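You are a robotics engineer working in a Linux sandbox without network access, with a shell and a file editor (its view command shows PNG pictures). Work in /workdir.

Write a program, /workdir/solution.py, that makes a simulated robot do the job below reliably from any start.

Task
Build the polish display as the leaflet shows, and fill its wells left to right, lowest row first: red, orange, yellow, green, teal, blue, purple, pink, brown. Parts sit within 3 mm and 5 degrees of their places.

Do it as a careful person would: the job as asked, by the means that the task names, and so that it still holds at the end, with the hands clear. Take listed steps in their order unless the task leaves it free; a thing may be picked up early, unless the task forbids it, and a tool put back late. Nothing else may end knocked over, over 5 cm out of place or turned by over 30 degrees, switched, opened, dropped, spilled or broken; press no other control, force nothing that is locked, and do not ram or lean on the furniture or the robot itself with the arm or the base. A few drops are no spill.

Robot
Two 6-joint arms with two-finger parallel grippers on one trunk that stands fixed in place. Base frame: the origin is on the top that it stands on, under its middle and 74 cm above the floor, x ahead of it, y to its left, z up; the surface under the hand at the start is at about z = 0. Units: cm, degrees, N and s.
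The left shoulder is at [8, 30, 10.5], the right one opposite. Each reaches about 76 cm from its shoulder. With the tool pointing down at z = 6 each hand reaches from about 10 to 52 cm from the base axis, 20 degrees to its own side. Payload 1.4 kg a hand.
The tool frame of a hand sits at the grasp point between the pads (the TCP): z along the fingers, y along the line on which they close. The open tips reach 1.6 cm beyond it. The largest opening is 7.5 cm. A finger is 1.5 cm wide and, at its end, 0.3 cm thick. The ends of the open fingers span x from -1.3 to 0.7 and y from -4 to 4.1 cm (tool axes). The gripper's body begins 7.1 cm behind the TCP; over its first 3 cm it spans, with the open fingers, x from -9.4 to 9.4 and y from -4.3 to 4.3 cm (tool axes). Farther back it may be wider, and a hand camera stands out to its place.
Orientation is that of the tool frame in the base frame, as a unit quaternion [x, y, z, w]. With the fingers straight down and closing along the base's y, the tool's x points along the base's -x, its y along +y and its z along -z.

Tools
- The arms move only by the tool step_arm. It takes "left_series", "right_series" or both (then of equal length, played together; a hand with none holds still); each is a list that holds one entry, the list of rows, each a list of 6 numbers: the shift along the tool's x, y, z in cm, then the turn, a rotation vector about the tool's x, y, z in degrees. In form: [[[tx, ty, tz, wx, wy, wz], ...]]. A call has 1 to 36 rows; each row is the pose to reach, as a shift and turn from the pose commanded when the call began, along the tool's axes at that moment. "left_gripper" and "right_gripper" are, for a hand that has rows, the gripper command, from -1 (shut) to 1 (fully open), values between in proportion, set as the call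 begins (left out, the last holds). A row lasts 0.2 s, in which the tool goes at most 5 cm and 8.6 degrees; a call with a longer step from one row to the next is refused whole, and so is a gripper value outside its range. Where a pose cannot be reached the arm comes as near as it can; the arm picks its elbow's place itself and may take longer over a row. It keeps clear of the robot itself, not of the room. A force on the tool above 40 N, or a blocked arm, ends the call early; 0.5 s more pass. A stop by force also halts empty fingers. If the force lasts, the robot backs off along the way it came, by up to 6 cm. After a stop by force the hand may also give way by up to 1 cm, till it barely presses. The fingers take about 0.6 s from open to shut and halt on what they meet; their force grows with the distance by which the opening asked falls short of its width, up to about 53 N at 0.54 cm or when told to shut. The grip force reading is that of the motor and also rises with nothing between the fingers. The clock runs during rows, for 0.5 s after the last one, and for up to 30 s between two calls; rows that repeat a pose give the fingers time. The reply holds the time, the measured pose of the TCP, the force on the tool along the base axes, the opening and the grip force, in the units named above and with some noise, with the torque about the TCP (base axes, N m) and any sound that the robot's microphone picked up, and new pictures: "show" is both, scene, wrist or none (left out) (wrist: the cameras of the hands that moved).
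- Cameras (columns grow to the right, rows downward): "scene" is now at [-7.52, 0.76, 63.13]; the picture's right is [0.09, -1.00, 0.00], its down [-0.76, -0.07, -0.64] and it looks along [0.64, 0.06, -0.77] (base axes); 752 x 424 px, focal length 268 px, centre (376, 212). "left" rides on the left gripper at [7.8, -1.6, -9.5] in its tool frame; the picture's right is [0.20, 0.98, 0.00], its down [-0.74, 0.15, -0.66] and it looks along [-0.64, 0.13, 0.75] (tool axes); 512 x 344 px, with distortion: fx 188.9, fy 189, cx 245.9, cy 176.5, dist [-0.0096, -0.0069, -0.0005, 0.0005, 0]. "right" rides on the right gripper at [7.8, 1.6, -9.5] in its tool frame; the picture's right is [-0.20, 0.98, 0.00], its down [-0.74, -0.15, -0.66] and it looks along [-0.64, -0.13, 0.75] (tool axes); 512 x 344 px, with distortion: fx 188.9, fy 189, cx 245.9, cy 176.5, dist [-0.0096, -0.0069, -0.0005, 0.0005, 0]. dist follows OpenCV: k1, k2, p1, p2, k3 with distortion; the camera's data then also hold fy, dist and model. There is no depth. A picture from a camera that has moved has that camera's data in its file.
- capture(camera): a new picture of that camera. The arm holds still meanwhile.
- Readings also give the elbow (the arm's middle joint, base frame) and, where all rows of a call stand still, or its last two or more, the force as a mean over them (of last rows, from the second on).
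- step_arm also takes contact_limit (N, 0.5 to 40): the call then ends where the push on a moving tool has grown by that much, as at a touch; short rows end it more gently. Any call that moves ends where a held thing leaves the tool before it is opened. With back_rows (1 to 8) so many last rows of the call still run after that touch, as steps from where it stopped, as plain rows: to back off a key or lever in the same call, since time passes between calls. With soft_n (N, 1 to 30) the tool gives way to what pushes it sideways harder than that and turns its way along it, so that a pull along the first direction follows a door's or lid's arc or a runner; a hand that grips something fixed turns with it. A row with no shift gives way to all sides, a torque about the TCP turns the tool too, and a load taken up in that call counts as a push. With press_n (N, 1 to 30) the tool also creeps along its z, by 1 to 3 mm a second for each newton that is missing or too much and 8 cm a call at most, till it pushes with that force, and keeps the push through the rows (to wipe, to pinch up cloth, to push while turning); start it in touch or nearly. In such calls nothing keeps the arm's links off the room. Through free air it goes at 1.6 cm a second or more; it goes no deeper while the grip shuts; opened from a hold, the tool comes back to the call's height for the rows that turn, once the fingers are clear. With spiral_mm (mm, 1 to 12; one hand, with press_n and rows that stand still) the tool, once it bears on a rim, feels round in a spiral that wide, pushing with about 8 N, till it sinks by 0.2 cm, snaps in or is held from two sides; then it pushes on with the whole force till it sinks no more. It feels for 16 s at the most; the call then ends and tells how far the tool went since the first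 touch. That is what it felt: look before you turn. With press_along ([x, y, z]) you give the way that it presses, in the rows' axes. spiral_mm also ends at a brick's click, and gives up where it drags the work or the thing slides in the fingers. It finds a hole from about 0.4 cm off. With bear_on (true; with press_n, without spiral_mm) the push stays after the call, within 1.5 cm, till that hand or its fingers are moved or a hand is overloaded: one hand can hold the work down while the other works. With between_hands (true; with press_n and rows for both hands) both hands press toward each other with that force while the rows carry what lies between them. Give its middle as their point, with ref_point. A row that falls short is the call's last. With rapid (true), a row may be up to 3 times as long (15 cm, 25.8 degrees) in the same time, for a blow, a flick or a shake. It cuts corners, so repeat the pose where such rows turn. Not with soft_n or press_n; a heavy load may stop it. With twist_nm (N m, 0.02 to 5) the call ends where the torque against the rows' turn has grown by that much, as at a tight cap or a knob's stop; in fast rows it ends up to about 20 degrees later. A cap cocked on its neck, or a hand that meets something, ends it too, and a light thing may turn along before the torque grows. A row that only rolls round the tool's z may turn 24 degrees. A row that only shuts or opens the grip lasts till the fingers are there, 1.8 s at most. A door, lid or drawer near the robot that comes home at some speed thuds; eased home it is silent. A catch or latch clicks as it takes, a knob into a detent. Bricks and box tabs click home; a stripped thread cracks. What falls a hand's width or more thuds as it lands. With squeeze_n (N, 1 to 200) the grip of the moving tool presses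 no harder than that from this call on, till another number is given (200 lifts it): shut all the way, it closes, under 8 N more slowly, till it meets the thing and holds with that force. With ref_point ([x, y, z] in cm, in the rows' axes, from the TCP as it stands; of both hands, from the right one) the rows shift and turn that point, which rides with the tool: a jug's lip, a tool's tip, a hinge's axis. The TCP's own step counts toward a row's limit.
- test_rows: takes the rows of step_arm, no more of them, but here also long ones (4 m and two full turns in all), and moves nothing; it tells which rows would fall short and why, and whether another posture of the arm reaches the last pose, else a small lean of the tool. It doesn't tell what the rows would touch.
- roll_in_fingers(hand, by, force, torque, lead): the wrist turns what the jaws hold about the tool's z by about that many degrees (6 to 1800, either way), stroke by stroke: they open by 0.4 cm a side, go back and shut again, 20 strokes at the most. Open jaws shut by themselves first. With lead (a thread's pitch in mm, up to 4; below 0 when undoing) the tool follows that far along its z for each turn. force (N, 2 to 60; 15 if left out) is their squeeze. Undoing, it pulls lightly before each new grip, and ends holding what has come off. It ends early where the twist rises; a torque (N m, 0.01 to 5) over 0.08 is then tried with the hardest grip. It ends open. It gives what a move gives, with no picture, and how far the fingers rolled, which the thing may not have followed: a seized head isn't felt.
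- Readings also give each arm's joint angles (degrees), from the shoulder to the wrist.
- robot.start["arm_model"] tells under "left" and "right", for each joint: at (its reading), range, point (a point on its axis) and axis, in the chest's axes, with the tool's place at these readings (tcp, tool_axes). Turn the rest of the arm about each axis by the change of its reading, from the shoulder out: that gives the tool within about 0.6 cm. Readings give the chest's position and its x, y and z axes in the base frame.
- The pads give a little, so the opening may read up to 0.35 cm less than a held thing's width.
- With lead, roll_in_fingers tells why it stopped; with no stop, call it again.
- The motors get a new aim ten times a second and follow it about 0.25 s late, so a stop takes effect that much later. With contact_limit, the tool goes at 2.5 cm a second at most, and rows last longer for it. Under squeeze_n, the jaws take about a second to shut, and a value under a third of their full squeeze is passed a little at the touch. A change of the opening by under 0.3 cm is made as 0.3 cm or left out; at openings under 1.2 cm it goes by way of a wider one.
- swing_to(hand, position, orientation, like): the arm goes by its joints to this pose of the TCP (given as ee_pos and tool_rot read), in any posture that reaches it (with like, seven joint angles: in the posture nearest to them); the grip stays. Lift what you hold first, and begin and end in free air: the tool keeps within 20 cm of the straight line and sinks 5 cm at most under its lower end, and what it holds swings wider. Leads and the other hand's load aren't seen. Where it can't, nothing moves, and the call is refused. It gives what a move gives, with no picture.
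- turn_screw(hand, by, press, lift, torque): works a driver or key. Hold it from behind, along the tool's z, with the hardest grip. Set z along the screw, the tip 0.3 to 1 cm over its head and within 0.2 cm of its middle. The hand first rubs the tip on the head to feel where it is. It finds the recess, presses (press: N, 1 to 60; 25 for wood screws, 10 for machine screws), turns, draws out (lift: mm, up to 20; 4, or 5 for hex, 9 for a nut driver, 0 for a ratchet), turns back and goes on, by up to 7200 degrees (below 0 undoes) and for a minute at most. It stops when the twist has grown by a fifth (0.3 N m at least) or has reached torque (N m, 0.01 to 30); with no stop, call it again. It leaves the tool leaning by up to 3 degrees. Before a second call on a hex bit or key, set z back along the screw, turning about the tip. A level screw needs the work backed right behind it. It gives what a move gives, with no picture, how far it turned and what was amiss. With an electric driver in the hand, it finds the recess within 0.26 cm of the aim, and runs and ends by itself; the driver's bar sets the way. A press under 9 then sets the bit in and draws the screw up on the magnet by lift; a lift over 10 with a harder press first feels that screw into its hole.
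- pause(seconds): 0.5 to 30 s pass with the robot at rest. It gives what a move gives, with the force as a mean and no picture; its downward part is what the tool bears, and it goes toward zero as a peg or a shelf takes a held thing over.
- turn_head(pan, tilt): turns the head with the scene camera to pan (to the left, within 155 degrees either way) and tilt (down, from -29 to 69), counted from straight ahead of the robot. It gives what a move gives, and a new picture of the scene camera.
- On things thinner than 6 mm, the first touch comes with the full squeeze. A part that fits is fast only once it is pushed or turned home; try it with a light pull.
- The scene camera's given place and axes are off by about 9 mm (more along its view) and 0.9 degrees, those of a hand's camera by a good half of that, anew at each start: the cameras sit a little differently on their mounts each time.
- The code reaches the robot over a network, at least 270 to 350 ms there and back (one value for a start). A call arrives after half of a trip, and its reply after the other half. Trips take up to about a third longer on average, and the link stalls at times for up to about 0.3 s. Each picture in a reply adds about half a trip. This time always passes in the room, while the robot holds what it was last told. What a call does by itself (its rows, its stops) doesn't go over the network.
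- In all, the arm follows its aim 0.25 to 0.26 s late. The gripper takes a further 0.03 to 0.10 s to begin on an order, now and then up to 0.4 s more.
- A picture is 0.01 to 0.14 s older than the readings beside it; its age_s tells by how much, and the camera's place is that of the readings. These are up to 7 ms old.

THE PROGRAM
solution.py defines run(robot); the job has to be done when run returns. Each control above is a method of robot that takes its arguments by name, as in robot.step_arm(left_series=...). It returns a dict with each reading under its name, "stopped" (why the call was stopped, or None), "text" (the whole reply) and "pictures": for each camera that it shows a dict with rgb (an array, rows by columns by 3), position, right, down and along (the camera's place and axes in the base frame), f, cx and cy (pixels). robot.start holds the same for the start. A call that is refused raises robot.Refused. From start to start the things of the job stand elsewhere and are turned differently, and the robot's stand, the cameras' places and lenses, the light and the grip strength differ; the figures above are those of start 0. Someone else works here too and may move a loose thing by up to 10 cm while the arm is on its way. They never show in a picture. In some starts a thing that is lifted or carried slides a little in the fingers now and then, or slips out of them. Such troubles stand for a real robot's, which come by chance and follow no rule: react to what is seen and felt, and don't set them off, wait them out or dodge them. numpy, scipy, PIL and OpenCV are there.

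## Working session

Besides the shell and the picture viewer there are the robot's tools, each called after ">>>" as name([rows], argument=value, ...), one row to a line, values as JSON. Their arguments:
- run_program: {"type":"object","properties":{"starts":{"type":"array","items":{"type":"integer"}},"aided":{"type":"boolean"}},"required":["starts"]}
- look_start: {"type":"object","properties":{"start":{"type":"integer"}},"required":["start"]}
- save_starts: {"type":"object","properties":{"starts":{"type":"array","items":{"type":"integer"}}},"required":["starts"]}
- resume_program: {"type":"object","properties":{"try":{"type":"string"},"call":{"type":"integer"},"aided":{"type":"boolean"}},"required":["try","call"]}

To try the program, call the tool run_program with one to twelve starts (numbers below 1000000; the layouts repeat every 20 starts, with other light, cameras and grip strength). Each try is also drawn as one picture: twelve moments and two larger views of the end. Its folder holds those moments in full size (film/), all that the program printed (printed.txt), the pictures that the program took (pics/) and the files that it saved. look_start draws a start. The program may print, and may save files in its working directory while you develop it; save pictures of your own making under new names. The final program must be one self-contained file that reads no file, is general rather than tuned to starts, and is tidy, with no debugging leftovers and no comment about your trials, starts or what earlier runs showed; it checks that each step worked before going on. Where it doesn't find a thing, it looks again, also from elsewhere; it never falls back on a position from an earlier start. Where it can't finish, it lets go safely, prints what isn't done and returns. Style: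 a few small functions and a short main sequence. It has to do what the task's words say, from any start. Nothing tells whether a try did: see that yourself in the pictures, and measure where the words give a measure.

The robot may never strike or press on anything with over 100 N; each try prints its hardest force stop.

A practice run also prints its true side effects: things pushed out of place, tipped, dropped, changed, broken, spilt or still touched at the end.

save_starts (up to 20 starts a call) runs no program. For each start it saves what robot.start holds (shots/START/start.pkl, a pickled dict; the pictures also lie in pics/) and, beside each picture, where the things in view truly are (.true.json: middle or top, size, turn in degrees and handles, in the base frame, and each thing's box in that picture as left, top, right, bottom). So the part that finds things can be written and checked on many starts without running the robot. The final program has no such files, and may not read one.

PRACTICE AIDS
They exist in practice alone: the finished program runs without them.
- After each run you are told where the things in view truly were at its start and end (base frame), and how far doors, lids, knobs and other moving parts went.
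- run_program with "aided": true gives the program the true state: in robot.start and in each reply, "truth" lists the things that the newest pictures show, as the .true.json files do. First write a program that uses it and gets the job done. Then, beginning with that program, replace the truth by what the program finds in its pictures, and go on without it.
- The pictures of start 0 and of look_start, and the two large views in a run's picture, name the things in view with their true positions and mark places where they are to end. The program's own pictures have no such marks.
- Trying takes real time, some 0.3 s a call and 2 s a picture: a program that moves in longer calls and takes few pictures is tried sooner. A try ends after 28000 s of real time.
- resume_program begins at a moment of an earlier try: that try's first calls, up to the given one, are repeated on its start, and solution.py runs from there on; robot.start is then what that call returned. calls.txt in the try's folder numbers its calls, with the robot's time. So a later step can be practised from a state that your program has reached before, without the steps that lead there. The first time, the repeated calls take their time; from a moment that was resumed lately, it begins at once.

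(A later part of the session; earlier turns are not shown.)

```bash
cd /workdir; cat dev/src/70_skills.py
```

```text
# ---------------------------------------------------------------- handling the parts

def creep(arm, tool, thing, least):
    """Takes the open hand straight to a pose at a thing, if the way is free, and stops at a touch."""
    joints = arm.solve(np.array(between(arm.pose(), tool)))
    solids = surroundings(arm, min(TRAY_TOP, thing.lowest()))
    room = room_at(arm, np.vstack([arm.true_joints(), joints]), solids, arm.opening)
    if arm.joint_room(joints).min() < 0 or room.min() < min(room[0] - .1, least):
        raise Trouble(f'that grip no longer fits the {thing.name}')
    arm.play(joints, contact_limit=12)


def close_in(arm, thing, grip):
    """Brings the open fingers round a thing, checking on the way that it is still there, and shuts them."""
    world, way = arm.world, arm.solve(approach(arm, thing.pose() @ grip['pose']))
    is_held = thing.parent in world.arms
    make_way(world.other(arm), np.vstack([arm.solids(joints) for joints in way[::4]]))
    travel(arm, way[-1], grip['width'] + 2 * grip['gap'])
    stand_off = arm.pose()
    try:
        for step in range(5):
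            share, count = world.look(world.arms if is_held else [arm], thing)
            if share < (.35 if step < 2 else .2) and count > 30 and not is_held:
                world.lose(thing)
                raise Trouble(f'the {thing.name} is not where it was')
            tool = thing.pose() @ grip['pose']
            if step == 4 or apart(arm.pose(), tool)[0] < .15:
                break
            creep(arm, tool @ APPROACH[0 if step else 4], thing, grip['gap'] - .8)
        if apart(arm.pose(), tool)[0] > .5:
            raise Trouble(f'the fingers met something at the {thing.name}')
        arm.set_opening(0)
        if not -.45 < arm.opening - grip['width'] < .25:
            arm.set_opening(max(arm.opening, grip['width']) + 2 * grip['gap'])
            raise Trouble(f'the fingers missed the {thing.name}')
    except Trouble:
        arm.move(stand_off)
        raise


def lift_off(arm):
    """Lifts the held thing; if it is cocked on the display it is levelled first, or it would jam and take other parts along."""
    thing, tool = arm.held, arm.pose()
    tilt = np.cross(thing.pose()[:3, 2], Z)
    if thing.lowest() > FOOT_TOP and thing.pose()[2, 2] > .98:
        level = about(thing.middle(), to_pose(np.r_[0, 0, 10 * norm(tilt), tilt])) @ tool
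        if arm.joint_room(arm.solve(level)) > 0:
            arm.follow(between(tool, level, .3, 1), pressing=arm.pressing)
    if not arm.move(lift(arm, arm.pose(), (2, 2.7, 4))[-1]):
        raise Trouble(f'the {thing.name} is stuck')


def pick(thing, arm, grip):
    close_in(arm, thing, grip)
    if thing.kind is PANELS and thing.pose()[2, 2] > .9 and not thing.tumbled:
        arm.world.furniture.append(planes(apply(thing.pose(), corners(RACK))))
    arm.hold(thing, grip)
    lift_off(arm)


def let_go(arm, room):
    arm.release()
    arm.set_opening(arm.grip['width'] + 2 * room)
    arm.move(approach(arm, arm.pose())[-1])


def put_down(arm, n=8000):
    """Sets the held thing on a free spot, as near to the front of the foot and as upright as the grip allows."""
    world, thing = arm.world, arm.held
    (x, y), slant = RANDOM.normal(size=(2, n)) * ((4,), (10,)), np.maximum(RANDOM.uniform(-90, 60, n), 0)
    rests = np.array(thing.kind.rests)[RANDOM.integers(len(thing.kind.rests), size=n)]
    yaws = turn(Z, RANDOM.uniform(0, 360, (2, n)))
    places = world.foot.pose() @ shift(x - 18, y) @ yaws[0] @ turn(X, slant) @ yaws[1] @ rests
    places[:, 2, 3] -= apply(places, np.vstack([corners(b) for b in thing.shape.boxes]))[..., 2].min(1)
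    tools = places @ inv(thing.local)
    cost = strain(arm, np.concatenate([approach(arm, tools), lift(arm, tools)], 1), arm.opening + 2 * FINGER_GAP, obstacles(arm, floor=0), 0)
    cost[clearance([(thing.shape, places)], obstacles(arm, floor=-9)) < 1] = np.inf
    best = (cost + .3 * np.hypot(x, y) + slant + 20 * (slant > 0) - 5 * places[:, 2, 2]).argmin()
    if cost[best] == np.inf:
        raise Trouble(f'no room to put the {thing.name} down')
    travel(world.other(arm), REST[-arm.side])
    travel(arm, arm.solve(lift(arm, tools[best])[-1]))
    world.look([arm], thing)
    arm.move(shift(z=-.2) @ places[best] @ inv(thing.local), contact_limit=10)
    thing.loosen(spread(.2, 2))
    let_go(arm, FINGER_GAP)
    if slant[best]:
        world.lose(thing)


def hole_darkness(arm, underside, n=60000):
    """Shows a face of the held bar to the head's camera; tells by what share it is darker where the holes would be than
    beside them, or None if it can't be shown."""
    world, thing, eye = arm.world, arm.held, arm.world.head.pose()[:3, 3]
    spots = apply(underside, [[(0, y + off, 0) for off in np.arange(-2, 2.1, .2)] for y in (-SLOT_Y, SLOT_Y)])
    joints = RANDOM.uniform(JOINT_LOW, JOINT_HIGH, (n, 6))
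    faces = arm.frames(joints)[6] @ thing.local @ underside
    facing = (unit(faces[:, :3, 3] - eye) * faces[:, :3, 2]).sum(1)
    joints = joints[(facing > .75) & (norm(faces[:, :3, 3] - (24, 0, 28), axis=1) < 20) & (arm.joint_room(joints) > 5)]
    joints = joints[room_at(arm, joints, obstacles(arm), arm.opening, load_of(arm)) > 2.9]

    def in_view(q):
        points = apply(arm.frames(q)[6] @ thing.local, spots)
        return points[~hidden(eye, points.reshape(-1, 3), grown(arm.solids(q), .3)).reshape(2, -1).any(1)]

    if not len(joints):
        return None
    travel(world.other(arm), REST[-arm.side])
    travel(arm, max(joints, key=lambda q: len(in_view(q)) - norm(q - arm.true_joints()) / 200))
    x, y, _ = thing.middle() - eye
    picture, points = overview(world, np.arctan2(y, x) / DEG), in_view(arm.true_joints())
    if not len(points):
        return None
    light = sample(picture.rgb.max(2), picture.project(apply(inv(picture.camera.pose()), points)))
    return 1 - (light[:, 4:-4] / np.minimum(light[:, :-8], light[:, 8:])).min(1).mean()


def find_underside(arm):
    """Finds out which way up a bar is held that may have tumbled."""
    thing, scores = arm.held, []
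    rolls = about(thing.shape.middle, turn(Y, LIKE_ROLLS[thing.kind]))
    for roll in rolls:
        darkness = hole_darkness(arm, roll)
        scores.append(.3 if darkness is None else darkness)
        if scores[-1] > .4:
            break
    roll = rolls[np.argmax(scores)]
    thing.reset(arm, thing.local @ roll, spread(.15, 1.5))
    arm.grip['pose'], thing.tumbled = inv(roll) @ arm.grip['pose'], False


def hand_over(giver, joints, grip):
    thing, taker = giver.held, giver.world.other(giver)
    make_way(taker, np.vstack([giver.solids(joints), thing.shape.planes @ inv(giver.frames(joints)[6] @ thing.local)]))
    travel(giver, joints)
    close_in(taker, thing, grip)
    taker.hold(thing, grip)
    let_go(giver, FINGER_GAP)


def site(world, seat):
    """Where a seat is now: the display sways a little, so it goes by the parts that carry the seat."""
    seated = world.display()[1:]
    carriers = [thing for thing in seated if thing.kind is SHELVES and norm(thing.seat[[0, 2], 3] - seat[[0, 2], 3]) < 1]
    carriers = carriers or [thing for thing in seated if thing.kind is PANELS and seat[2, 3] > FOOT_TOP]
    offsets = [apply(thing.local @ inv(thing.seat), seat[:3, 3]) - seat[:3, 3] for thing in carriers]
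    return world.foot.pose() @ shift(*np.mean(offsets or [(0, 0, 0)], axis=0)) @ seat


def misfit(world, thing, seat):
    """How far a thing's underside is off a seat, sideways and upward, and by how many degrees it is turned."""
    errors = inv(site(world, seat)) @ thing.pose() @ turn(Z, np.arange(0, 360, thing.kind.span))
    error = errors[errors[:, 0, 0].argmax()]
    base = corners(thing.shape.bounds)[::2]
    moves = apply(error, base) - base
    return norm(moves[:, :2], axis=1).max(), moves[:, 2].max(), apart(error, np.eye(4))[1]


def watch(arm, thing, place, keep_clear):
    """Brings an idle arm's camera to where it sees a thing at a place, and the display."""
    world = arm.world
    marks = sorted(world.display()[1:], key=lambda part: norm(part.middle() - place[:3, 3]))[:2] or [world.foot]
    targets = [(thing.shape, place)] + [(t.shape, t.pose()) for t in marks]
    view = find_view(arm, targets, place[:3, 3], np.vstack([world.solids(marks + [thing]), grown(keep_clear, .5)]))
    if view is not None:
        travel(arm, view)


def line_up(arm, seat, way):
    """Brings the held thing to the beginning of a way into a seat, under the eyes of both hands."""
    world, thing = arm.world, arm.held
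    first, dipped, last = site(world, seat) @ way[[0, 1, -1]]
    hover = arm.solve(lift(arm, first @ inv(thing.local), (0, 1.5))[-1])
    swept = np.vstack([arm.solids(hover), arm.solids(arm.solve(last @ inv(thing.local)))])
    make_way(world.other(arm), np.vstack([swept, thing.shape.planes @ inv(first)]))
    travel(arm, hover)
    watch(world.other(arm), thing, dipped, swept)
    arm.align(spread((.2, .05, .2), (1, 2, 1)))
    for step in range(5):
        world.look(world.arms, thing)
        tool = site(world, seat) @ way[0] @ inv(thing.local)
        if step == 4 or step and apart(arm.pose(), tool)[0] < .13:
            break
        arm.move(tool)


def work_in(arm, seat, way):
    """Presses the held thing along a way into a seat, and looks at it."""
    world, thing = arm.world, arm.held
    nudge = shift(*RANDOM.normal(size=2) * min(.1, .05 * thing.misses))
    keys = site(world, seat) @ nudge @ way @ inv(thing.local)
    arm.follow([T for pair in zip(keys, keys[1:]) for T in between(*pair, .25, 1.5)], pressing=True, contact_limit=25)
    for part in world.display()[1:]:
        part.loosen(spread((0, .1, 0), (.5, 0, 0)) if part.kind is PANELS else spread((0, .15, 0), 0))
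    thing.loosen(spread((.15, .03, .15), (1.5, 2.5, 1.5)), arm.pose())
    return world.look(world.arms, thing)[0]


def insert(arm, seat, way):
    """Works the held thing into its seat, and lets go once it is in."""
    world, thing = arm.world, arm.held
    line_up(arm, seat, way)
    work_in(arm, seat, way)
    sideways, upward, _ = misfit(world, thing, seat)
    if sideways > .8 or upward > .55 + max(0, way[-1, 2, 3]):
        lift_off(arm)
        raise Trouble(f'the {thing.name} did not go in')
    let_go(arm, RELEASE_GAP)
    for part in world.display()[1:]:
        part.reset(world.foot, part.seat, seated_doubt(part))
    confirm(world, thing, seat)


def confirm(world, thing, seat):
    """Checks that a thing sits on its seat, and takes it to be there from now on."""
    thing.reset(world.foot, inv(world.foot.pose()) @ site(world, seat), spread(.06, .4))
    for arm in (None, *world.arms):
        if arm:
            watch(arm, thing, thing.pose(), world.other(arm).solids())
        seen = world.look(world.arms, thing, good=.9)[0] > SEEN
        sideways, upward, degrees = misfit(world, thing, seat)
        if seen and max(sideways, upward) < .28 and degrees < 4:
            thing.seat = seat
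            return thing.reset(world.foot, seat, seated_doubt(thing))
    thing.attach(world.ground)
    if not seen:
        world.lose(thing)
    raise Trouble(f'the {thing.name} does not sit right')


def seated_doubt(thing):
    return spread((.03, .03, .02), (.3, .05, .15)) if thing.kind is PANELS else spread((.04, .04 + .005 * thing.seat[2, 3], .02), .3)


def fetch(world, thing, seat):
    """Picks a thing up, or else a bottle that is in its way."""
    for gap in (FINGER_GAP, TIGHT_GAP):
        plan = plan_pick(world, thing, seat, gap)
        if plan:
            return pick(thing, *plan)
        blocker = find_blocker(world, thing, seat, gap)
        plan = blocker and plan_pick(world, blocker, seat, gap)
        if plan:
            pick(blocker, *plan)
            raise Trouble(f'the {blocker.name} has to make way for the {thing.name}')
    raise Trouble(f'no grip fits the {thing.name}')


def advance(world, thing, seat):
    """Takes the next step toward getting a thing on its seat."""
    for arm in world.arms:
        if arm.held not in (None, thing):
            put_down(arm)
    arm = thing.parent
    if arm not in world.arms:
        fell_home = thing.hint is not None and norm(thing.hint - apply(site(world, seat), thing.shape.middle)) < 1.2
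        thing.hint = None
        return confirm(world, thing, seat) if fell_home else fetch(world, thing, seat)
    if thing.tumbled and thing.kind in LIKE_ROLLS:
        return find_underside(arm)
    held = np.array([arm.grip], GRIP)
    held['pose'] = inv(thing.local)
    costs = inserting_costs(arm, thing, held, seat, .2)[0]
    if costs.min() < np.inf:
        return insert(arm, seat, thing.kind.ways[(costs + RANDOM.uniform(0, thing.misses, len(costs))).argmin()])
    plan = plan_handover(arm, held[0], thing, inserting_table(world, thing, seat))
    if plan:
        return hand_over(arm, *plan)
    put_down(arm)
    raise Trouble(f'that grip cannot bring the {thing.name} to its seat')
```

```bash
cd /workdir; cat dev/src/80_search.py dev/src/65_grips.py
```

```text
# ---------------------------------------------------------------- finding the parts

TABLE = box((2, 66), (-62, 76), 0)
BOTTLE_CORE = skin([box(1.6, 1.6, (.6, 2.8))])


class Evidence:
    """A picture in the tones of a thing, with NaN where the robot or a known thing could be taken for it."""

    def __init__(self, world, picture, thing):
        self.picture, camera = picture, picture.camera.pose()
        self.eye, self.to_camera = camera[:3, 3], inv(camera)
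        pixels = np.stack(np.meshgrid(*(np.arange(1., n, 4) for n in picture.size)), -1)
        rays = unit(picture.rays(pixels)) @ camera[:3, :3].T
        ends = self.eye + rays * (self.eye[2] / np.maximum(-rays[:, 2:], .1))
        alike = [t for t in world.found() if t.kind is LEAFLETS or t.tones[0] in TONES or not (thing.tumbled or thing.tones[0] in TONES)]
        solids = np.vstack([grown(t.solids(), .2) for t in alike] + [picture.robot()])
        covered = np.concatenate([hidden(self.eye, part, solids) for part in np.array_split(ends, 10)]).reshape(pixels.shape[:2])
        mask = cv2.resize(np.where(covered, np.nan, 0), tuple(picture.size), interpolation=cv2.INTER_NEAREST).astype(np.float32)
        mask[[0, -1]] = mask[:, [0, -1]] = np.nan
        self.images = [cv2.GaussianBlur(np.maximum(picture.tone(tone), .25), (0, 0), .8) + mask for tone in thing.tones]
        self.near_tone = cv2.dilate(np.nan_to_num(self.images[0]), np.ones((7, 7))) - (.85 if thing.tones[0] == 'white' else .6)

    def pixels(self, points):
        return self.picture.project(apply(self.to_camera, points))

    def colours(self, points):
        return np.array([sample(self.picture.tone(colour), self.pixels(points)).mean() for colour in COLOURS])

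    def contrast(self, poses, edges, reach):
        """For each pose of a shape, how clearly its tones end at its edges, from -1 to 1, and the share of them in view."""
        place, face1, face2, radius, tone, is_rim = edges[:, :3], edges[:, 6:9], edges[:, 9:12], edges[:, 12:13], edges[:, 13], edges[:, 14:15]
        eyes = np.einsum('nji,nj->ni', poses[:, :3, :3], self.eye - poses[:, :3, 3])
        facing1, facing2 = (eyes @ face.T - (place * face).sum(1) - norm(eyes, axis=1)[:, None] * edges[:, 15] for face in (face1, face2))
        shows = np.where(is_rim.T, facing1 > 0, facing1 * facing2 < 0)
        out = np.where(is_rim, face2, .75 * (face1 + face2))
        inner, outer = (self.picture.project(apply(self.to_camera @ poses, place + (radius + s * reach) * out)) for s in (-1, 1))
        steps = np.choose(tone.astype(int), [sample(image, inner) - sample(image, outer) for image in self.images])
        total = shows.sum(1) + 1
        return (np.tanh(4 * np.nan_to_num(steps)) * shows).sum(1) / total, (shows & ~np.isnan(steps)).sum(1) / total


def likeliest_pose(world, views, thing, aslant):
    """How well a thing matches the evidence at best, and at which pose: level on the table, or at any slant and height near its hint."""
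    kind, edges = thing.kind, thing.shape.marks
    core, taken = thing.shape.balls[:, :3].mean(0, keepdims=True), world.solids([thing], -9)
    rests = np.array(kind.rests if thing.tumbled or kind is BOTTLES else kind.rests[:1])
    yaw, top = (180, TRAY_TOP) if kind.loose else (25, 0)
    ranges = np.array([*TABLE[:2], (0, top), (-yaw, yaw), (0, 0), (0, 0), (0, len(rests))])
    if aslant:
        ranges[:3], ranges[4:6] = box(36, 36, (0, 16)) + thing.hint[:, None] * ((1,), (1,), (0,)), (-45, 45)

    def poses(guesses):
        x, y, z, about_z, about_x, about_y, rest = guesses.T
        return shift(x, y, z) @ turn(Z, about_z) @ (turn(X, about_x) @ turn(Y, about_y) if aslant else UPRIGHT) @ rests[rest.astype(int)]

    def scores(guesses, reach, count):
        some, places = edges[RANDOM.permutation(len(edges))[:count]], poses(guesses)
        clear, in_view = np.sum([view.contrast(places, some, reach) for view in views], axis=0)
        is_free = distances(apply(places, core)[:, 0], taken).min(0) > .3 if thing.tumbled else 1
        return is_free * clear / (in_view + 1) - .02 * (3 if aslant else (guesses[:, 2] - top / 2) ** 2 + (guesses[:, 6] >= 1))

    batches = []
    for _ in range(100 if aslant else 20 * len(rests) if kind.loose else 8):
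        guesses = RANDOM.uniform(*ranges.T, (20000, 7))
        cores = apply(poses(guesses), core)[:, 0]
        votes = np.sum([sample(view.near_tone, view.pixels(cores)) > 0 for view in views], axis=0)
        guesses = guesses[votes >= max(1 + aslant, (votes.max() + 1) // 2)]
        if len(guesses):
            batches.append(guesses[np.argsort(-scores(guesses, .7, 40))[:10 if kind.loose else 30]])
    if not batches:
        return -1, None
    guesses, sizes = np.vstack(batches), np.ptp(thing.shape.bounds, axis=1)
    tilts = aslant * 2 / np.hypot(sizes[[1, 0]], sizes[2]) / DEG
    scatter = np.linspace(0, 1.5, 30)[:, None] * (1, 1, .5 + aslant / 2, 2 / norm(sizes[:2]) / DEG, *tilts, 0)
    stages = (120, .7, 70), (50, .6, 120), (20, .5, 200), (8, .4, 300), (4, .4, 400)
    for keep, reach, count in [(len(guesses), 0, 200)] + [stage for stage in stages for _ in range(1 + 2 * aslant)]:
        tries = guesses[:keep, None] + RANDOM.normal(size=(30, 7))[:30 if reach else 1] * scatter[:30 if reach else 1] * reach
        if kind is SHELVES and reach:
            tries[:, -2:] = guesses[:keep, None]
            tries[:, -2:, :3] += poses(guesses[:keep])[:, None, :3, 1] * np.array(WELL_Y[::2])[:, None]
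        score = scores(tries.reshape(-1, 7), reach or .7, count).reshape(len(tries), -1)
        order = np.argsort(-score.max(1))
        guesses = tries[order, score.argmax(1)[order]]
    return score.max(), poses(guesses)[0]


def detect(world, pictures, thing):
    """Looks for a thing all over some pictures. One picture vouches for a white thing that hasn't tumbled; others need two
    from different sides."""
    views = [Evidence(world, picture, thing) for picture in pictures]
    _, T, aslant = max(((*likeliest_pose(world, views, thing, aslant), aslant) for aslant in {False, thing.tumbled}), key=lambda best: best[0])
    if T is None:
        return
    middle, witnesses = apply(T, thing.shape.middle), []
    for view in views:
        clear, in_view = np.ravel(view.contrast(T[None], thing.shape.marks, .4))
        if clear > (.5 if thing.kind is SHELVES and not thing.tumbled else .3):
            witnesses.append(view)
    if not witnesses:
        return
    if thing.kind is BOTTLES and COLOURS[sum(view.colours(apply(T, BOTTLE_CORE)) for view in witnesses).argmax()] != thing.tones[0]:
        return
    if thing.kind is SHELVES and max(view.contrast(T[None], WELL_RIMS, .3)[0][0] for view in witnesses) < .15:
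        T = T @ about(thing.shape.middle, DOWN)
    thing.hint, rays = middle, unit(middle - [view.eye for view in witnesses])
    if thing.tones[0] == 'white' and not thing.tumbled or (rays @ rays.T).min() < np.cos(20 * DEG):
        camera, before = witnesses[-1].picture.camera, world.filter.save()
        thing.reset(camera, inv(camera.pose()) @ T, spread(.6, 4 + 3 * aslant))
        thing.attach(world.ground)
        if not aslant:
            loose = thing.kind.loose
            lying = thing.doubt(spread((9, 9, .5 if loose else .05), (*thing.kind.slant, 90)), shift(*middle) @ turn(Z, np.arctan2(-T[0, 1], T[1, 1]) / DEG))
            world.filter.tie(thing, world.ground, shift(z=TRAY_TOP / 2 * loose - apply(T, thing.shape.balls[:, :3])[:, 2].min()) @ T, lying)
        thing.found = max(world.fit(view.picture, thing, world.edges_in_view(view.picture, thing), thing.tones) for view in witnesses[::-1]) > SEEN
        if not thing.found or world.clashes(thing):
            world.filter.restore(before)


def peer(arm, spot, pictures):
    """Takes a picture of a spot with a hand's camera, from above and from a new side; None if it can't get there."""
    world = arm.world
    joints = viewpoints(arm, spot, 22, 42, 8000)
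    joints = joints[room_at(arm, joints, obstacles(arm), arm.opening) > 2.9]
    if arm.held or not len(joints):
        return None
    eyes = (arm.frames(joints)[6] @ CAMERA_MOUNT[arm.side])[:, :3, 3]
    rays, earlier = unit(spot - eyes), unit(spot - [picture.camera.pose()[:3, 3] for picture in pictures])
    goal = joints[(np.maximum((rays @ earlier.T).max(1), .85) + .4 * rays[:, 2] + norm(joints - REST[arm.side], axis=1) / 1500).argmin()]
    try:
        make_way(world.other(arm), arm.solids(goal))
        travel(arm, goal)
    except Trouble:
        return None
    world.look([arm])
    return world.pictures[arm]


def overview(world, pan):
    """Takes a picture with the head's camera."""
    world.take(world.robot.turn_head(pan=pan, tilt=55))
    world.observe()
    return world.pictures[world.head]


def search_pictures(world, pictures):
    """Takes pictures from more and more places, mostly of the spots where the missing things seem to be."""
    for arm in world.arms:
        if not arm.held:
            travel(arm, REST[arm.side], min(arm.opening + 1, FULL_OPENING))
    for pan in (20, -15, 0, 40, -35):
        if len(pictures) < 2 or not world.foot.found:
            yield overview(world, pan)
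    if not world.foot.found:
        raise Trouble('the foot is nowhere to be seen')
    for arm in world.arms:
        if not arm.aligned:
            arm.aligned = True
            yield peer(arm, world.foot.middle() + 8 * arm.side * Y, pictures)
    for attempt in range(12):
        hints = [thing.hint for thing in world.things if not thing.found and thing.hint is not None]
        spot = hints[attempt % len(hints)] if hints and attempt % 3 < 2 else world.foot.middle() + RANDOM.uniform((-20, -50, 2), (15, 45, 2))
        near, far = world.arms[::1 if spot[1] > 0 else -1]
        yield peer(near, spot, pictures) or peer(far, spot, pictures)


def search(world):
    """Looks for the missing things until all are found, or there is nowhere left to look from."""
    pictures, count = [], len(world.filter.blocks)
    try:
        for picture in filter(None, search_pictures(world, pictures)):
            picture.camera = Frame(picture.camera, np.eye(4), spread(0, 0))
            picture.camera.attach(world.ground)
            pictures.append(picture)
            for thing in world.things:
                if not thing.found:
                    detect(world, pictures[:2] + pictures[2:][-4:], thing)
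            if world.found() == world.things:
                break
    finally:
        world.filter.truncate(count)
    world.stale = False
    for thing in world.things:
        if thing.kind.loose and thing.parent is world.ground:
            thing.loosen(spread(.2, 1))


def survey(world):
    """Learns how the hands' cameras sit, lifts the hands out of the way and finds the parts."""
    for arm in world.arms:
        world.calibrate(arm)
    for arm in world.arms:
        arm.move(shift(0, -2 * arm.side, 6) @ arm.pose() @ turn(Y, -20))
    world.surveying = True
    search(world)
    world.surveying = False


# ---------------------------------------------------------------- choosing grips

APPROACH = shift(z=-np.array([0, .9, 1.8, 2.7, 3.5, 4.7, 6, 7.5, 9]))  # the way between a grip and its stand-off


def within_reach(arm, series, needed):
    """Series of tool poses, each cut short, after the needed ones, where the arm reaches no farther."""
    for k in range(needed, series.shape[-3]):
        reached = arm.joint_room(arm.solve(series[..., k, :, :])) > 5
        series[..., k, :, :] = np.where(reached[..., None, None], series[..., k, :, :], series[..., k - 1, :, :])
    return series


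def approach(arm, tools):
    return within_reach(arm, tools[..., None, :, :] @ APPROACH, 5)


def lift(arm, tools, heights=(2.6, 4)):
    return within_reach(arm, shift(z=np.array(heights)) @ tools[..., None, :, :], 1)


def strain(arm, tools, openings, solids, least=.15, degrees=3.):
    """The cost of candidates, each a series of tool poses; infinite where one is out of reach or has too little room."""
    joints = arm.solve(tools)
    openings, slack = np.broadcast_to(openings, joints.shape[:2]), arm.joint_room(joints).min(1)
    room = np.where(slack > degrees, 1.5, -9.)
    for k in range(tools.shape[1]):
        ok = room > least
        if ok.any():
            room[ok] = np.minimum(room[ok], room_at(arm, joints[ok, k], solids, openings[ok, k], enough=1.5))
    twist = ((joints[:, 0, 4:] / 80) ** 2).sum(1)
    return np.where(room > least, .6 / np.maximum(room - least + .3, .3) + 8 / np.maximum(slack, 3) + twist, np.inf)


def picking_costs(arm, thing, grips, gap):
    tools, openings = thing.pose() @ grips['pose'], grips['width'] + 2 * gap
    way = approach(arm, tools)
    cost = strain(arm, way, openings[:, None], obstacles(arm, floor=min(TRAY_TOP, thing.lowest()) + .1), gap - .55)
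    ok = cost < np.inf
    cost[ok] += strain(arm, lift(arm, tools[ok]), grips['width'][ok, None], obstacles(arm, [thing]), gap - .55) / 4
    # Better a long approach, and fingers that stay above the trays.
    cost -= 3 * clearance(hand_bodies(tools, openings, arm.side), planes(corners(box(400, 400, (-9, TRAY_TOP))))[None], .4)
    return cost + 3 - .2 * norm(way[:, -1, :3, 3] - tools[:, :3, 3], axis=1) + grips['carrying']


def inserting_costs(arm, thing, grips, seat, allowance=0.):
    """The cost of putting a thing on its seat, for each grip and each of its ways in."""
    own = clearance(hand_bodies(grips['pose'], grips['width'] + 2 * RELEASE_GAP, arm.side), thing.shape.planes)
    ways = arm.world.foot.pose() @ seat @ thing.kind.ways
    cost = np.full((len(grips), len(ways)), np.inf)
    grip, way = np.nonzero(np.tile((own > .15 - allowance) & (grips['inserting'] < np.inf), (len(ways), 1)).T)
    for k in range(ways.shape[1]):
        reached = arm.joint_room(arm.solve(ways[way, k] @ grips['pose'][grip])) > 3 - 10 * allowance
        grip, way = grip[reached], way[reached]
    keys = ways[way] @ grips['pose'][grip, None]
    tools = np.concatenate([approach(arm, keys[:, -1]), keys[:, thing.kind.stops], lift(arm, keys[:, 0], (0, 1.5))], 1)
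    widths = grips['width'][grip, None] + 2 * RELEASE_GAP * (np.arange(tools.shape[1]) < len(APPROACH))
    cost[grip, way] = strain(arm, tools, widths, obstacles(arm, [thing]), thing.kind.room - allowance, 3 - 10 * allowance)
    if thing.kind is HEADERS:
        # The arm is stiffer at the end near its wrist, so that end should dip first.
        cost[grip, way] += .3 * ((keys[:, 1] - keys[:, -1]) @ inv(TOOL))[:, 2, 3]
    return cost + grips['inserting'][:, None]


def find_handover(giver, held, thing, costs):
    """Where the giver, with the grip held, can pass a thing to the other hand in one of the cheapest of its grips.
    Gives the giver's joint angles and the other hand's grip."""
    world, taker = giver.world, giver.world.other(giver)
    order = np.argsort(costs)[:min(300, np.isfinite(costs).sum())]
    grips, costs, room = thing.kind.grips[order], costs[order], 1.5
    for back, retreat in ((0, 0), (2, 0), (4.5, 0), (9, 0), (0, 2), (0, 4.5)) if len(order) else ():
        bodies = hand_bodies(held['pose'] @ shift(z=-retreat), held['width'] + (2 * FINGER_GAP if back == 0 else 0), giver.side)
        solids = np.vstack([body.planes @ inv(T) for body, T in bodies] + [thing.shape.planes] * (retreat == 0))
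        bodies = hand_bodies(grips['pose'] @ shift(z=-back), grips['width'] + (2 * FINGER_GAP if retreat == 0 else 0), taker.side)
        room = np.minimum(room, clearance(bodies, solids, 1.5))
    fits = room > (.2 if giver.held else .35)
    if not np.any(fits) or not len(order):
        return None
    grips, costs = grips[fits][:60], (costs + .6 / np.maximum(room, .1))[fits][:60]
    tools = shift(*RANDOM.uniform((16, -14, 12), (40, 14, 34), (5000, 3)).T)
    tools[:, :3, :3] = Rotation.from_quat(RANDOM.normal(size=(5000, 4))).as_matrix()
    tools = tools[giver.joint_room(giver.solve(tools)) > 8][:500]
    places = tools @ inv(held['pose'])
    slack = np.minimum(taker.joint_room(taker.solve(places[:, None] @ grips['pose'])), giver.joint_room(giver.solve(tools))[:, None])
    total = np.where(slack > 8, costs + 10 / np.maximum(slack, 8) + .04 * tools[:, 2:3, 3], np.inf)
    total[clearance([(thing.shape, places)], world.solids([thing])) < 2.9] = np.inf
    best = np.argsort(total, axis=None)[:min(400, np.isfinite(total).sum())]
    where, which = np.unravel_index(best, total.shape)
    takes, widths = places[where, None] @ grips['pose'][which, None] @ APPROACH, grips['width'][which, None] + 2 * FINGER_GAP
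    free = strain(giver, tools[where, None] @ APPROACH[::4], held['width'] + 2 * FINGER_GAP, world.solids([thing]), 1.4)
    free += strain(taker, takes, widths, world.solids([thing]), 1.4)
    for k in np.flatnonzero(free < np.inf)[:40]:
        joints = giver.solve(tools[where[k]])
        if strain(taker, takes[k:k + 1], widths[k], giver.solids(joints, held['width']), .3)[0] < np.inf:
            return joints, grips[which[k]]
    return None


def plan_handover(giver, held, thing, inserting, twice=True):
    """A handover after which the thing can be put in, or else can be handed back so that it can."""
    taker = giver.world.other(giver)
    plan = find_handover(giver, held, thing, inserting[taker])
    for _ in range(6 if twice and not plan else 0):
        via = find_handover(giver, held, thing, thing.kind.grips['carrying'] + RANDOM.uniform(0, 4, len(thing.kind.grips)))
        if via and find_handover(taker, via[1], thing, inserting[giver]):
            return via
    return plan


def inserting_table(world, thing, seat):
    return {arm: inserting_costs(arm, thing, thing.kind.grips, seat).min(1) for arm in world.arms}


def plan_pick(world, thing, seat, gap=FINGER_GAP):
    """The arm and the grip with which to pick a thing up, where it can the same that put it in; None if no grip fits."""
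    grips, inserting = thing.kind.grips.copy(), inserting_table(world, thing, seat)
    picking = np.array([picking_costs(arm, thing, grips, gap) for arm in world.arms])
    grips['gap'] = gap
    picking += RANDOM.uniform(0, .05 + .5 * thing.misses, picking.shape)
    total = picking + [inserting[arm] for arm in world.arms]
    if total.min() < np.inf:
        side, index = np.unravel_index(total.argmin(), total.shape)
        return world.arms[side], grips[index]
    best = np.argsort(picking, axis=None)[:np.isfinite(picking).sum()]
    for twice, candidates in ((False, best[:150]), (True, best[:30:3])):
        for side, index in zip(*np.unravel_index(candidates, picking.shape)):
            if plan_handover(world.arms[side], grips[index], thing, inserting, twice):
                return world.arms[side], grips[index]
    return None


def find_blocker(world, thing, seat, gap):
    """A loose bottle that has to go before a grip fits a thing; None if there is none."""
    bottles = [other for other in world.found() if other.kind is BOTTLES and other.seat is None and other is not thing]
    before, blocker = world.filter.save(), None
    for bottle in sorted(bottles, key=lambda other: norm(other.middle() - thing.middle()))[:5]:
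        bottle.local = NOWHERE
        if plan_pick(world, thing, seat, gap):
            blocker = bottle
            break
    world.filter.restore(before)
    return blocker
```

```bash
cd /workdir; cat dev/src/50_robot.py dev/src/60_plan.py; cat /tmp/mc.txt
```

```text
# ---------------------------------------------------------------- the robot and what it sees

UNCHARTED = {PANELS: box((24, 60), (-70, 80), (0, 21)), BOTTLES: box((17, 60), (-70, 80), (0, 6))}  # where unfound ones may stand
SEEN = .45  # the share of a thing's edges that must be found
# The sudden moves that a thing may make: in the fingers, and on the table for the foot and for a loose thing.
SLIDES = spread((.3, .15, .3), (1, 3, 1)), spread((.9, .03, .9), (.5, 10, .5))
PUSHES = {False: [spread((.7, .7, .02), (0, 0, 2.5))], True: [spread(.5, (2, 2, 4)), spread((1.8, 1.8, .1), (0, 0, 10))]}


def moved_edges(edges, T):
    return np.c_[apply(T, edges[:, :3]), edges[:, 3:6] @ T[:3, :3].T, edges[:, 6:9] @ T[:3, :3].T, edges[:, 9:]]


class Trouble(Exception):
    """A step that didn't work."""


class Arm(Hand):
    def __init__(self, world, name, side):
        super().__init__(world.ground, side)
        self.world, self.name, self.held, self.grip = world, name, None, None
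        self.mount = Frame(self, CAMERA_MOUNT[side], spread(.38, .4))
        self.camera = Frame(self.mount, np.eye(4), spread(0, 0))
        self.read(world.robot.start)
        self.command, self.free_moves, self.pressing, self.aligned = self.reading, 1, False, False

    def read(self, reply):
        self.take(pose(Rotation.from_quat(reply[self.name + '_tool_rot']).as_matrix(), reply[self.name + '_ee_pos']))
        self.opening = reply[self.name + '_width']
        if self.held and self.opening < self.grip['width'] - .55:
            thing = self.release()
            self.world.lose(thing)
            thing.hint[2] = 2
            thing.reset(self.world.ground, NOWHERE, spread(0, 0))

    def bodies(self, frames, opening):
        return hand_bodies(frames[6], opening, self.side) + [(body, frames[k]) for k, body in LINK_BODIES.items()]

    def solids(self, joints=None, opening=None):
        return np.vstack([body.planes @ inv(T) for body, T in self.bodies(self.frames(joints), opening or self.opening)])

    def hold(self, thing, grip):
        """Notes that the pads have shut on a thing."""
        thing.attach(self)
        self.held, self.grip = thing, grip.copy()
        self.align(spread((.05, .4, .05), (4, .7, 4) if grip['flat'] else 2.5))

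    def align(self, deviations):
        """Notes that the held thing may have moved by so much, but lies midway between the pads and lined up with them."""
        self.held.loosen(deviations, self.pose())
        self.filter.tie(self, self.held, self.grip['pose'], np.diag(spread((9, .05, 9), (.5, 90, .5) if self.grip['flat'] else 90) ** 2))

    def release(self):
        thing, self.held = self.held, None
        if thing.parent is self:
            thing.attach(self.world.ground)
        return thing

    def step(self, readings, pressing, options):
        """One call of step_arm through poses as the motors read them; tells whether it got through."""
        rows, held = [(to_step(inv(self.command) @ T) / spread(1, 1)).tolist() for T in readings], self.held
        reply = self.world.take(self.world.robot.step_arm(**{self.name + '_series': [rows]}, **options))
        through = not reply['stopped'] and apart(readings[-1], self.reading)[0] < 1.5
        if pressing or self.pressing:
            # An arm that presses on something bends by more than its motors tell.
            self.shake(np.zeros(6), 4 if pressing else 1)
        moved, self.command, self.pressing = readings[-1] is not self.command, readings[-1], pressing
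        if not through:
            self.command, self.free_moves = self.reading, 0
        elif moved and not pressing:
            # The tool comes to rest a little off its command, and differently each time.
            self.free_moves += 1
            miss = to_step(inv(self.command) @ self.reading)
            self.command = self.command @ to_pose(miss * max(.2, 1 / self.free_moves, 1 - .2 / max(norm(miss[:3]), .2)))
        if held and not self.held:
            raise Trouble(f'the {held.name} slipped out of the fingers')
        return through

    def play(self, joints, pressing=False, **options):
        """Takes the arm through true joint angles; tells whether it got through."""
        keys = [self.command, *self.readings_at(joints)]
        readings = [T for pair in zip(keys, keys[1:]) for T in between(*pair, 4.5, 8)]
        return all(self.step(readings[first:first + 36], pressing, options) for first in range(0, len(readings), 36))

    def follow(self, tools, **options):
        """Takes the tool through true poses."""
        return self.play(self.solve(np.array(tools)), **options)

    def move(self, tool, **options):
        """Takes the tool straight to a true pose."""
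        return self.follow(between(self.pose(), tool), **options)

    def gripper(self, opening):
        return {self.name + '_gripper': float(np.clip(2 * opening / FULL_OPENING - 1, -1, 1))}

    def set_opening(self, opening):
        self.step([self.command] * 2, self.pressing, self.gripper(opening))


class World:
    def __init__(self, robot):
        self.robot, self.filter, self.things, self.surveying, self.stale = robot, Filter(), [], False, True
        self.ground, self.neck = Known(self.filter), Known(self.filter)
        self.furniture = [planes(corners(POLE))]
        self.head = Frame(self.neck, np.eye(4), spread((.5, .5, .8), .6))
        self.left, self.right = self.arms = Arm(self, 'left', 1), Arm(self, 'right', -1)
        self.take(robot.start)

    def add(self, name, kind, *tones):
        self.things.append(Thing(self.ground, name, kind, tones))
        return self.things[-1]

    def found(self):
        return [thing for thing in self.things if thing.found]

    def lose(self, thing):
        thing.found, thing.tumbled, thing.hint, self.stale = False, True, thing.middle(), True

    def take(self, reply):
        """Takes in the readings and pictures of a reply."""
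        self.pictures = {}
        for arm in self.arms:
            if arm.name + '_ee_pos' in reply:
                arm.read(reply)
        for arm in self.arms:
            if arm.name in reply['pictures']:
                arm.camera.reset(arm.mount, np.eye(4), spread(.02, .07))
                own = grown(np.delete(arm.solids(), CAMERA_SOLIDS, 0), .1)
                solids = np.vstack([own, grown(self.other(arm).solids(), .4)])
                self.pictures[arm] = arm.lens = Picture(reply['pictures'][arm.name], arm.camera, solids)
        if 'scene' in reply['pictures']:
            data = reply['pictures']['scene']
            self.neck.place = pose(Rotation.from_matrix(np.c_[data['right'], data['down'], data['along']]).as_matrix(), data['position'])
            self.pictures[self.head] = Picture(data, self.head, grown(np.vstack([arm.solids() for arm in self.arms]), 1))
        return reply

    def other(self, arm):
        return self.right if arm is self.left else self.left

    def solids(self, without=(), floor=TRAY_TOP):
        """The table, the furniture and the things that no hand holds."""
        skip = (*without, *(arm.held for arm in self.arms))
        table = planes(corners(box(400, 400, (-30, floor))))
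        walls = [planes(corners(wall) + self.foot.middle()) for wall in WALLS if self.foot.found]
        unfound = {thing.kind for thing in self.things if not thing.found and self.surveying and self.foot.found}
        zones = [planes(corners(zone)) for kind, zone in UNCHARTED.items() if kind in unfound]
        return np.vstack([[table] + walls + zones + self.furniture] + [thing.solids() for thing in self.things if thing not in skip])

    def fit(self, picture, frame, edges, tones, least=SEEN):
        """Finds edges that ride on a frame in the picture and corrects the estimate; gives the share found."""
        if len(edges) < 15:
            return 0
        guess, derivative, covariance = self.filter.relation(frame, picture.camera)
        share, information, vector = EdgeFit(picture, edges, tones, guess, covariance).best()
        if share > least:
            # However many edges there are, shading leaves a bias of some tenths of a pixel, and more where many are missing.
            middle = edges[:, :3].mean(0)
            bias = norm(apply(guess, middle)) * (.2 + 2.5 * max(0, .8 - share)) / picture.focal[0]
            lever = adjoint(shift(*middle))
            floor = lever @ np.diag(spread(bias, bias / norm(edges[:, :3].std(0)) / DEG) ** 2) @ lever.T
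            soften = inv(np.eye(6) + information @ floor)
            self.filter.correct(derivative, soften @ information, soften @ vector)
        return share

    def edges_in_view(self, picture, thing):
        T, camera = thing.pose(), picture.camera.pose()
        edges = seen_edges(thing.shape, apply(inv(T), camera[:3, 3]))
        edges = edges[picture.contains(apply(inv(camera) @ T, edges[:, :3]))]
        others = [grown(other.solids(), .1 if other.parent is self.ground else -.05) for other in self.found() if other is not thing]
        return edges[~hidden(camera[:3, 3], apply(T, edges[:, :3]), np.vstack(others + [picture.robot()]))] if len(edges) else edges

    def views(self, things):
        """Each thing's edges in each of the newest pictures, those that show most clearly first."""
        views = [(picture, thing, self.edges_in_view(picture, thing)) for picture in self.pictures.values() for thing in things]
        return sorted((view for view in views if len(view[2]) >= 15), key=lambda view: -len(view[2]) * (.2 if view[1] is self.foot else 1))

    def match(self, things):
        """Fits things to the newest pictures; gives the share of their edges that were found, and how many should show."""
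        views = self.views(things)
        count = sum(len(edges) for _, _, edges in views)
        return sum(self.fit(picture, thing, edges, thing.tones) * len(edges) for picture, thing, edges in views) / (count + 8), count

    def clashes(self, thing):
        """Whether a thing is taken to be where another of its kind is."""
        points = apply(thing.pose(), thing.shape.balls[:, :3])
        alike = [other for other in self.found() if other.kind is thing.kind and other is not thing]
        return any((distances(points, other.solids()).min(0) < .3).mean() > .2 for other in alike)

    def track(self, thing, riders=(), good=.7):
        """Like match(), for a thing that may have been pushed aside, with what rides on it, or have slid in the fingers."""
        before = self.filter.save()
        (share, count), best = self.match([thing, *riders]), self.filter.save()
        needed = max(share + .1, .4 + .6 * share, .5)
        axes, jumps = (thing.parent.pose(), SLIDES) if thing.parent in self.arms else (shift(*thing.middle()), PUSHES[thing.kind.loose])
        for jump in jumps:
            self.filter.restore(before)
            if share >= good or count < 30:
                break
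            fits = [EdgeFit(picture, moved_edges(edges, inv(thing.pose()) @ part.pose()), part.tones, inv(picture.camera.pose()) @ thing.pose(), None)
                    for picture, part, edges in self.views([thing, *riders])]
            for step in likely_steps(fits, thing.doubt(jump, axes))[:2] if fits else ():
                self.filter.restore(before)
                thing.loosen(np.minimum(jump, spread(.3, 3)), axes)
                thing.nudge(step)
                moved = self.match([thing, *riders])
                if moved[0] > needed and not self.clashes(thing):
                    (share, count), best, needed = moved, self.filter.save(), moved[0]
        self.filter.restore(best)
        return share, count

    def observe(self, target=None, good=.7):
        """Fits the display, a target and its neighbours to the newest pictures, or with no target all things."""
        if self.foot.found:
            self.track(self.foot, [part for part in self.display()[1:] if part is not target], .55)
        for thing in self.found():
            is_near = not target or target.parent is self.ground and norm(thing.middle() - target.middle()) < 15
            if is_near and thing.kind.loose and thing.seat is None and thing is not target:
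                share, count = self.track(thing, good=.5)
                if share < .2 and count > 60 and thing.parent is self.ground:
                    self.lose(thing)
        return target and self.track(target, good=good)

    def look(self, arms, target=None, good=.7):
        """Takes pictures with the hands' cameras, once the arms have come to rest, and observes."""
        self.take(self.robot.step_arm(**{arm.name + '_series': [[[0.] * 6] * 2] for arm in arms}, show='wrist'))
        return self.observe(target, good)

    def display(self):
        """The foot and the parts on it, but for the bottles."""
        return [self.foot] + [thing for thing in self.things if thing.seat is not None and thing.kind is not BOTTLES]

    def calibrate(self, arm):
        """Finds how the hand's camera sits, from the open fingers in its newest picture."""
        return self.fit(self.pictures[arm], arm, finger_edges(arm.opening), ('black',), .8)


# ---------------------------------------------------------------- planning

REST = {side: np.array([20. * side, -25, -15, -35, 0, 0]) for side in (1, -1)}


def distances(points, solids):
    """How far points lie outside solids, at least; solids are (..., 6, 4) and points (..., n, 3)."""
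    return (points @ np.swapaxes(solids[..., :3], -1, -2) + solids[..., None, :, 3]).max(-1)


def clearance(bodies, solids, enough=3.):
    """For bodies, each with an array of poses, the room left to the solids at each pose."""
    room = np.full(len(bodies[0][1]), float(enough))
    for body, poses in bodies:
        points, radii = body.balls[:, :3], body.balls[:, 3]
        middle = points.mean(0)
        rough = distances(poses[:, :3] @ np.r_[middle, 1], solids) - (norm(points - middle, axis=1) + radii).max()
        solid, at = np.nonzero(rough < np.minimum(room, enough))
        for i in range(0, len(at), 500):
            near = (solids[solid[i:i + 500]] @ poses[at[i:i + 500]]).astype(np.float32)
            fine = (near @ np.c_[points, np.ones(len(points))].T.astype(np.float32)).max(1) - radii
            np.minimum.at(room, at[i:i + 500], fine.min(1))
    return room


def room_at(arm, joints, solids, opening, load=None, enough=3.):
    """The room that an arm has at a series of joint angles, to solids and to itself; load is a shape and its pose in the hand."""
    frames = arm.frames(joints)
    bodies = arm.bodies(frames, opening) + ([(load[0], frames[6] @ load[1])] if load else [])
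    # The upper arm's place is surer, and its shape and the base's are generous, so they need less room.
    room = np.minimum(clearance(bodies[:4] + bodies[6:], solids, enough), 3 * clearance(bodies[5:6], solids, enough / 3))
    for k in (0, 1):
        ends = [(body, inv(frames[k]) @ T) for body, T in bodies[:4] + bodies[7:]]
        room = np.minimum(room, clearance(ends, LINK_BODIES[k].planes, enough) + .4)
    return room


def surroundings(arm, floor=TRAY_TOP):
    """All that an arm must keep clear of as things stand."""
    other = arm.world.other(arm)
    return np.vstack([arm.world.solids(floor=floor), other.solids()] + ([other.held.solids()] if other.held else []))


def obstacles(arm, without=(), floor=TRAY_TOP):
    """All that an arm must keep clear of once the other has made way."""
    return np.vstack([arm.world.solids(without, floor), arm.world.other(arm).solids(REST[-arm.side], FULL_OPENING)])


def load_of(arm):
    return arm.held and (arm.held.shape, arm.held.local)


def sweep(arm, start, goal, cm):
    """Joint angles from start to goal, in steps in which no part of the hand goes much farther than cm."""
    tools = arm.frames(np.linspace(start, goal, 7))[6]
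    tips = apply(tools, [(0, 0, 8), (9, 0, -10), (-9, 0, -10), (0, 10, 0)])
    return np.linspace(start, goal, int(6 * norm(np.diff(tips, axis=0), axis=-1).max() / cm) + 2)


def find_route(arm, goal, opening, margin):
    """Joint angles between which the arm can go straight, from where it is to the goal; None if none are found."""
    start, solids, load = arm.true_joints(), surroundings(arm), load_of(arm)
    ends = np.array([start, goal])
    end_room, end_places = room_at(arm, ends, solids, opening, load), arm.frames(ends)[6][:, :3, 3]

    def is_free(a, b):
        joints = sweep(arm, a, b, 1.6)
        away = norm(arm.frames(joints)[6][:, None, :3, 3] - end_places, axis=-1)
        need = np.minimum(margin, (end_room - .25 + .12 * away).min(1))
        return arm.joint_room(joints).min() >= min(0, arm.joint_room(start)) and all(
            (room_at(arm, joints[k::3], solids, opening, load, margin + .1) >= need[k::3]).all() for k in range(min(3, len(joints))))

    def shorten(route):
        last = next(k for k in range(len(route) - 1, 0, -1) if k == 1 or is_free(route[0], route[k]))
        return [route[0]] + (shorten(route[last:]) if last < len(route) - 1 else [route[-1]])

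    if end_room[1] < -.2:
        return None
    if is_free(start, goal):
        return [start, goal]
    trees = [[start]], [[goal]]
    for attempt in range(600):
        own, other = trees[attempt % 2], trees[1 - attempt % 2]
        branch = own[RANDOM.integers(len(own))]
        tool = arm.frames(branch[-1])[6]
        if attempt % 6 < 4:
            stride = RANDOM.choice((.2, .5, 1))
            step = RANDOM.normal(size=6) * spread(0, 12) - (0, 0, 2, 0, 0, 0)
            via = arm.solve(shift(*RANDOM.normal((-2, 0, 6), 4) * stride) @ tool @ to_pose(step * stride))
        else:
            via = branch[-1] + RANDOM.uniform(0, .6) * (other[0][0] - branch[-1]) + RANDOM.normal((0, -8, -12, 0, 0, 0), 12)
        if arm.joint_room(via) > 2 and is_free(branch[-1], via):
            own.append(branch + [via])
            for partner in sorted(other, key=lambda b: norm(b[-1] - via))[:2]:
                if is_free(via, partner[-1]):
                    return shorten((own[-1] + partner[::-1])[::-1 if attempt % 2 else 1])
    return None


def make_way(arm, solids):
    """Sends an idle arm to its rest if it is near solids."""
    if not arm.held and room_at(arm, arm.true_joints()[None], solids, arm.opening, enough=4)[0] < 3.9:
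        travel(arm, REST[arm.side])


def try_route(arm, goal, opening=None):
    """Takes the arm through free air to true joint angles; tells whether it got there."""
    widest = max(arm.opening, opening or 0)
    route = next(filter(None, (find_route(arm, goal, widest, margin) for margin in (2.5, 1.2, .6))), [])
    for a, b in zip(route, route[1:]):
        share = np.linspace(0, 1, len(sweep(arm, a, b, 3.)) + int(np.abs(b - a).max() / 10) + 1)[1:, None]
        if not arm.play(a + (b - a) * (share + share * share * (3 - 2 * share)) / 2, **arm.gripper(opening) if opening else {}):
            return False
    return bool(route)


def travel(arm, goal, opening=None):
    """Takes the arm to true joint angles, if need be after sending the other arm to its rest."""
    other = arm.world.other(arm)
    if arm.joint_room(goal) < 0:
        raise Trouble(f'out of reach for the {arm.name} arm')
    if not (try_route(arm, goal, opening) or (other.held or try_route(other, REST[other.side])) and try_route(arm, goal, opening)):
        raise Trouble(f'no free way for the {arm.name} arm')


def view_doubt(arm, joints, targets, solids, point):
    """How unsure one picture from these joint angles would leave things near a point; targets are shapes with their poses."""
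    camera, lens = arm.frames(joints)[6] @ CAMERA_MOUNT[arm.side], arm.lens
    solids = np.vstack([solids, grown(np.delete(arm.solids(joints), CAMERA_SOLIDS, 0), .6)])
    doubt = 0
    for shape, T in targets:
        edges = seen_edges(shape, apply(inv(T), camera[:3, 3]))[::2]
        edges = edges[lens.contains(apply(inv(camera) @ T, edges[:, :3]), 20)]
        others = [other.planes @ inv(U) for other, U in targets if U is not T]
        edges = edges[~hidden(camera[:3, 3], apply(T, edges[:, :3]), np.vstack([solids] + [grown(o, -.05) for o in others]))]
        _, normals, derivative = EdgeFit(lens, edges, (), inv(camera) @ T, None).lay(np.zeros(6))
        rows = np.einsum('ni,nij->nj', normals, derivative) @ adjoint(shift(*apply(inv(T), point)))
        doubt += np.diag(inv(rows.T @ rows + np.diag(spread(.5, 3) ** -2.))) @ (1, 1, 1, 20, 20, 20)
    return doubt


def viewpoints(arm, point, near, far, n=4000):
    """Random joint angles at which the hand's camera has a point in the part of its picture that the hand leaves free."""
    way = unit(RANDOM.normal(size=(n, 3)))
    way[:, 2] = -np.abs(way[:, 2])
    right = unit(np.cross(Z, way) + RANDOM.normal(size=(n, 3)) * .4)
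    down = unit(np.cross(way, right))
    cameras = shift(*(point - way * RANDOM.uniform(near, far, (n, 1))).T)
    cameras[:, :3, :3] = np.stack([np.cross(down, way), down, way], -1)
    cameras = cameras @ turn(Y, RANDOM.uniform(-25, 25, n)) @ turn(X, RANDOM.uniform(-32, -15, n))
    joints = arm.solve(cameras @ inv(CAMERA_MOUNT[arm.side]))
    return joints[arm.joint_room(joints) > 4]


def find_view(arm, targets, point, solids):
    """The joint angles from which the hand's camera best sees shapes at their poses, near a point; None if there are none."""
    joints = np.vstack([arm.true_joints(), viewpoints(arm, point, 15, 45)])
    blocking = np.vstack([solids] + [shape.planes @ inv(T) for shape, T in targets])
    joints = joints[room_at(arm, joints, blocking, arm.opening, enough=3.) > 2.9][:60]
    return min(joints, default=None, key=lambda q: view_doubt(arm, q, targets, solids, point) * (1 + norm(q - arm.true_joints()) / 300))


0 18 
1 22 
2 18 tight shelf(44,20); blocker red boL-112(58,-45)
3 18 
missing brown bottle
4 18 
5 22 tight yellowL97(58,-27)
```

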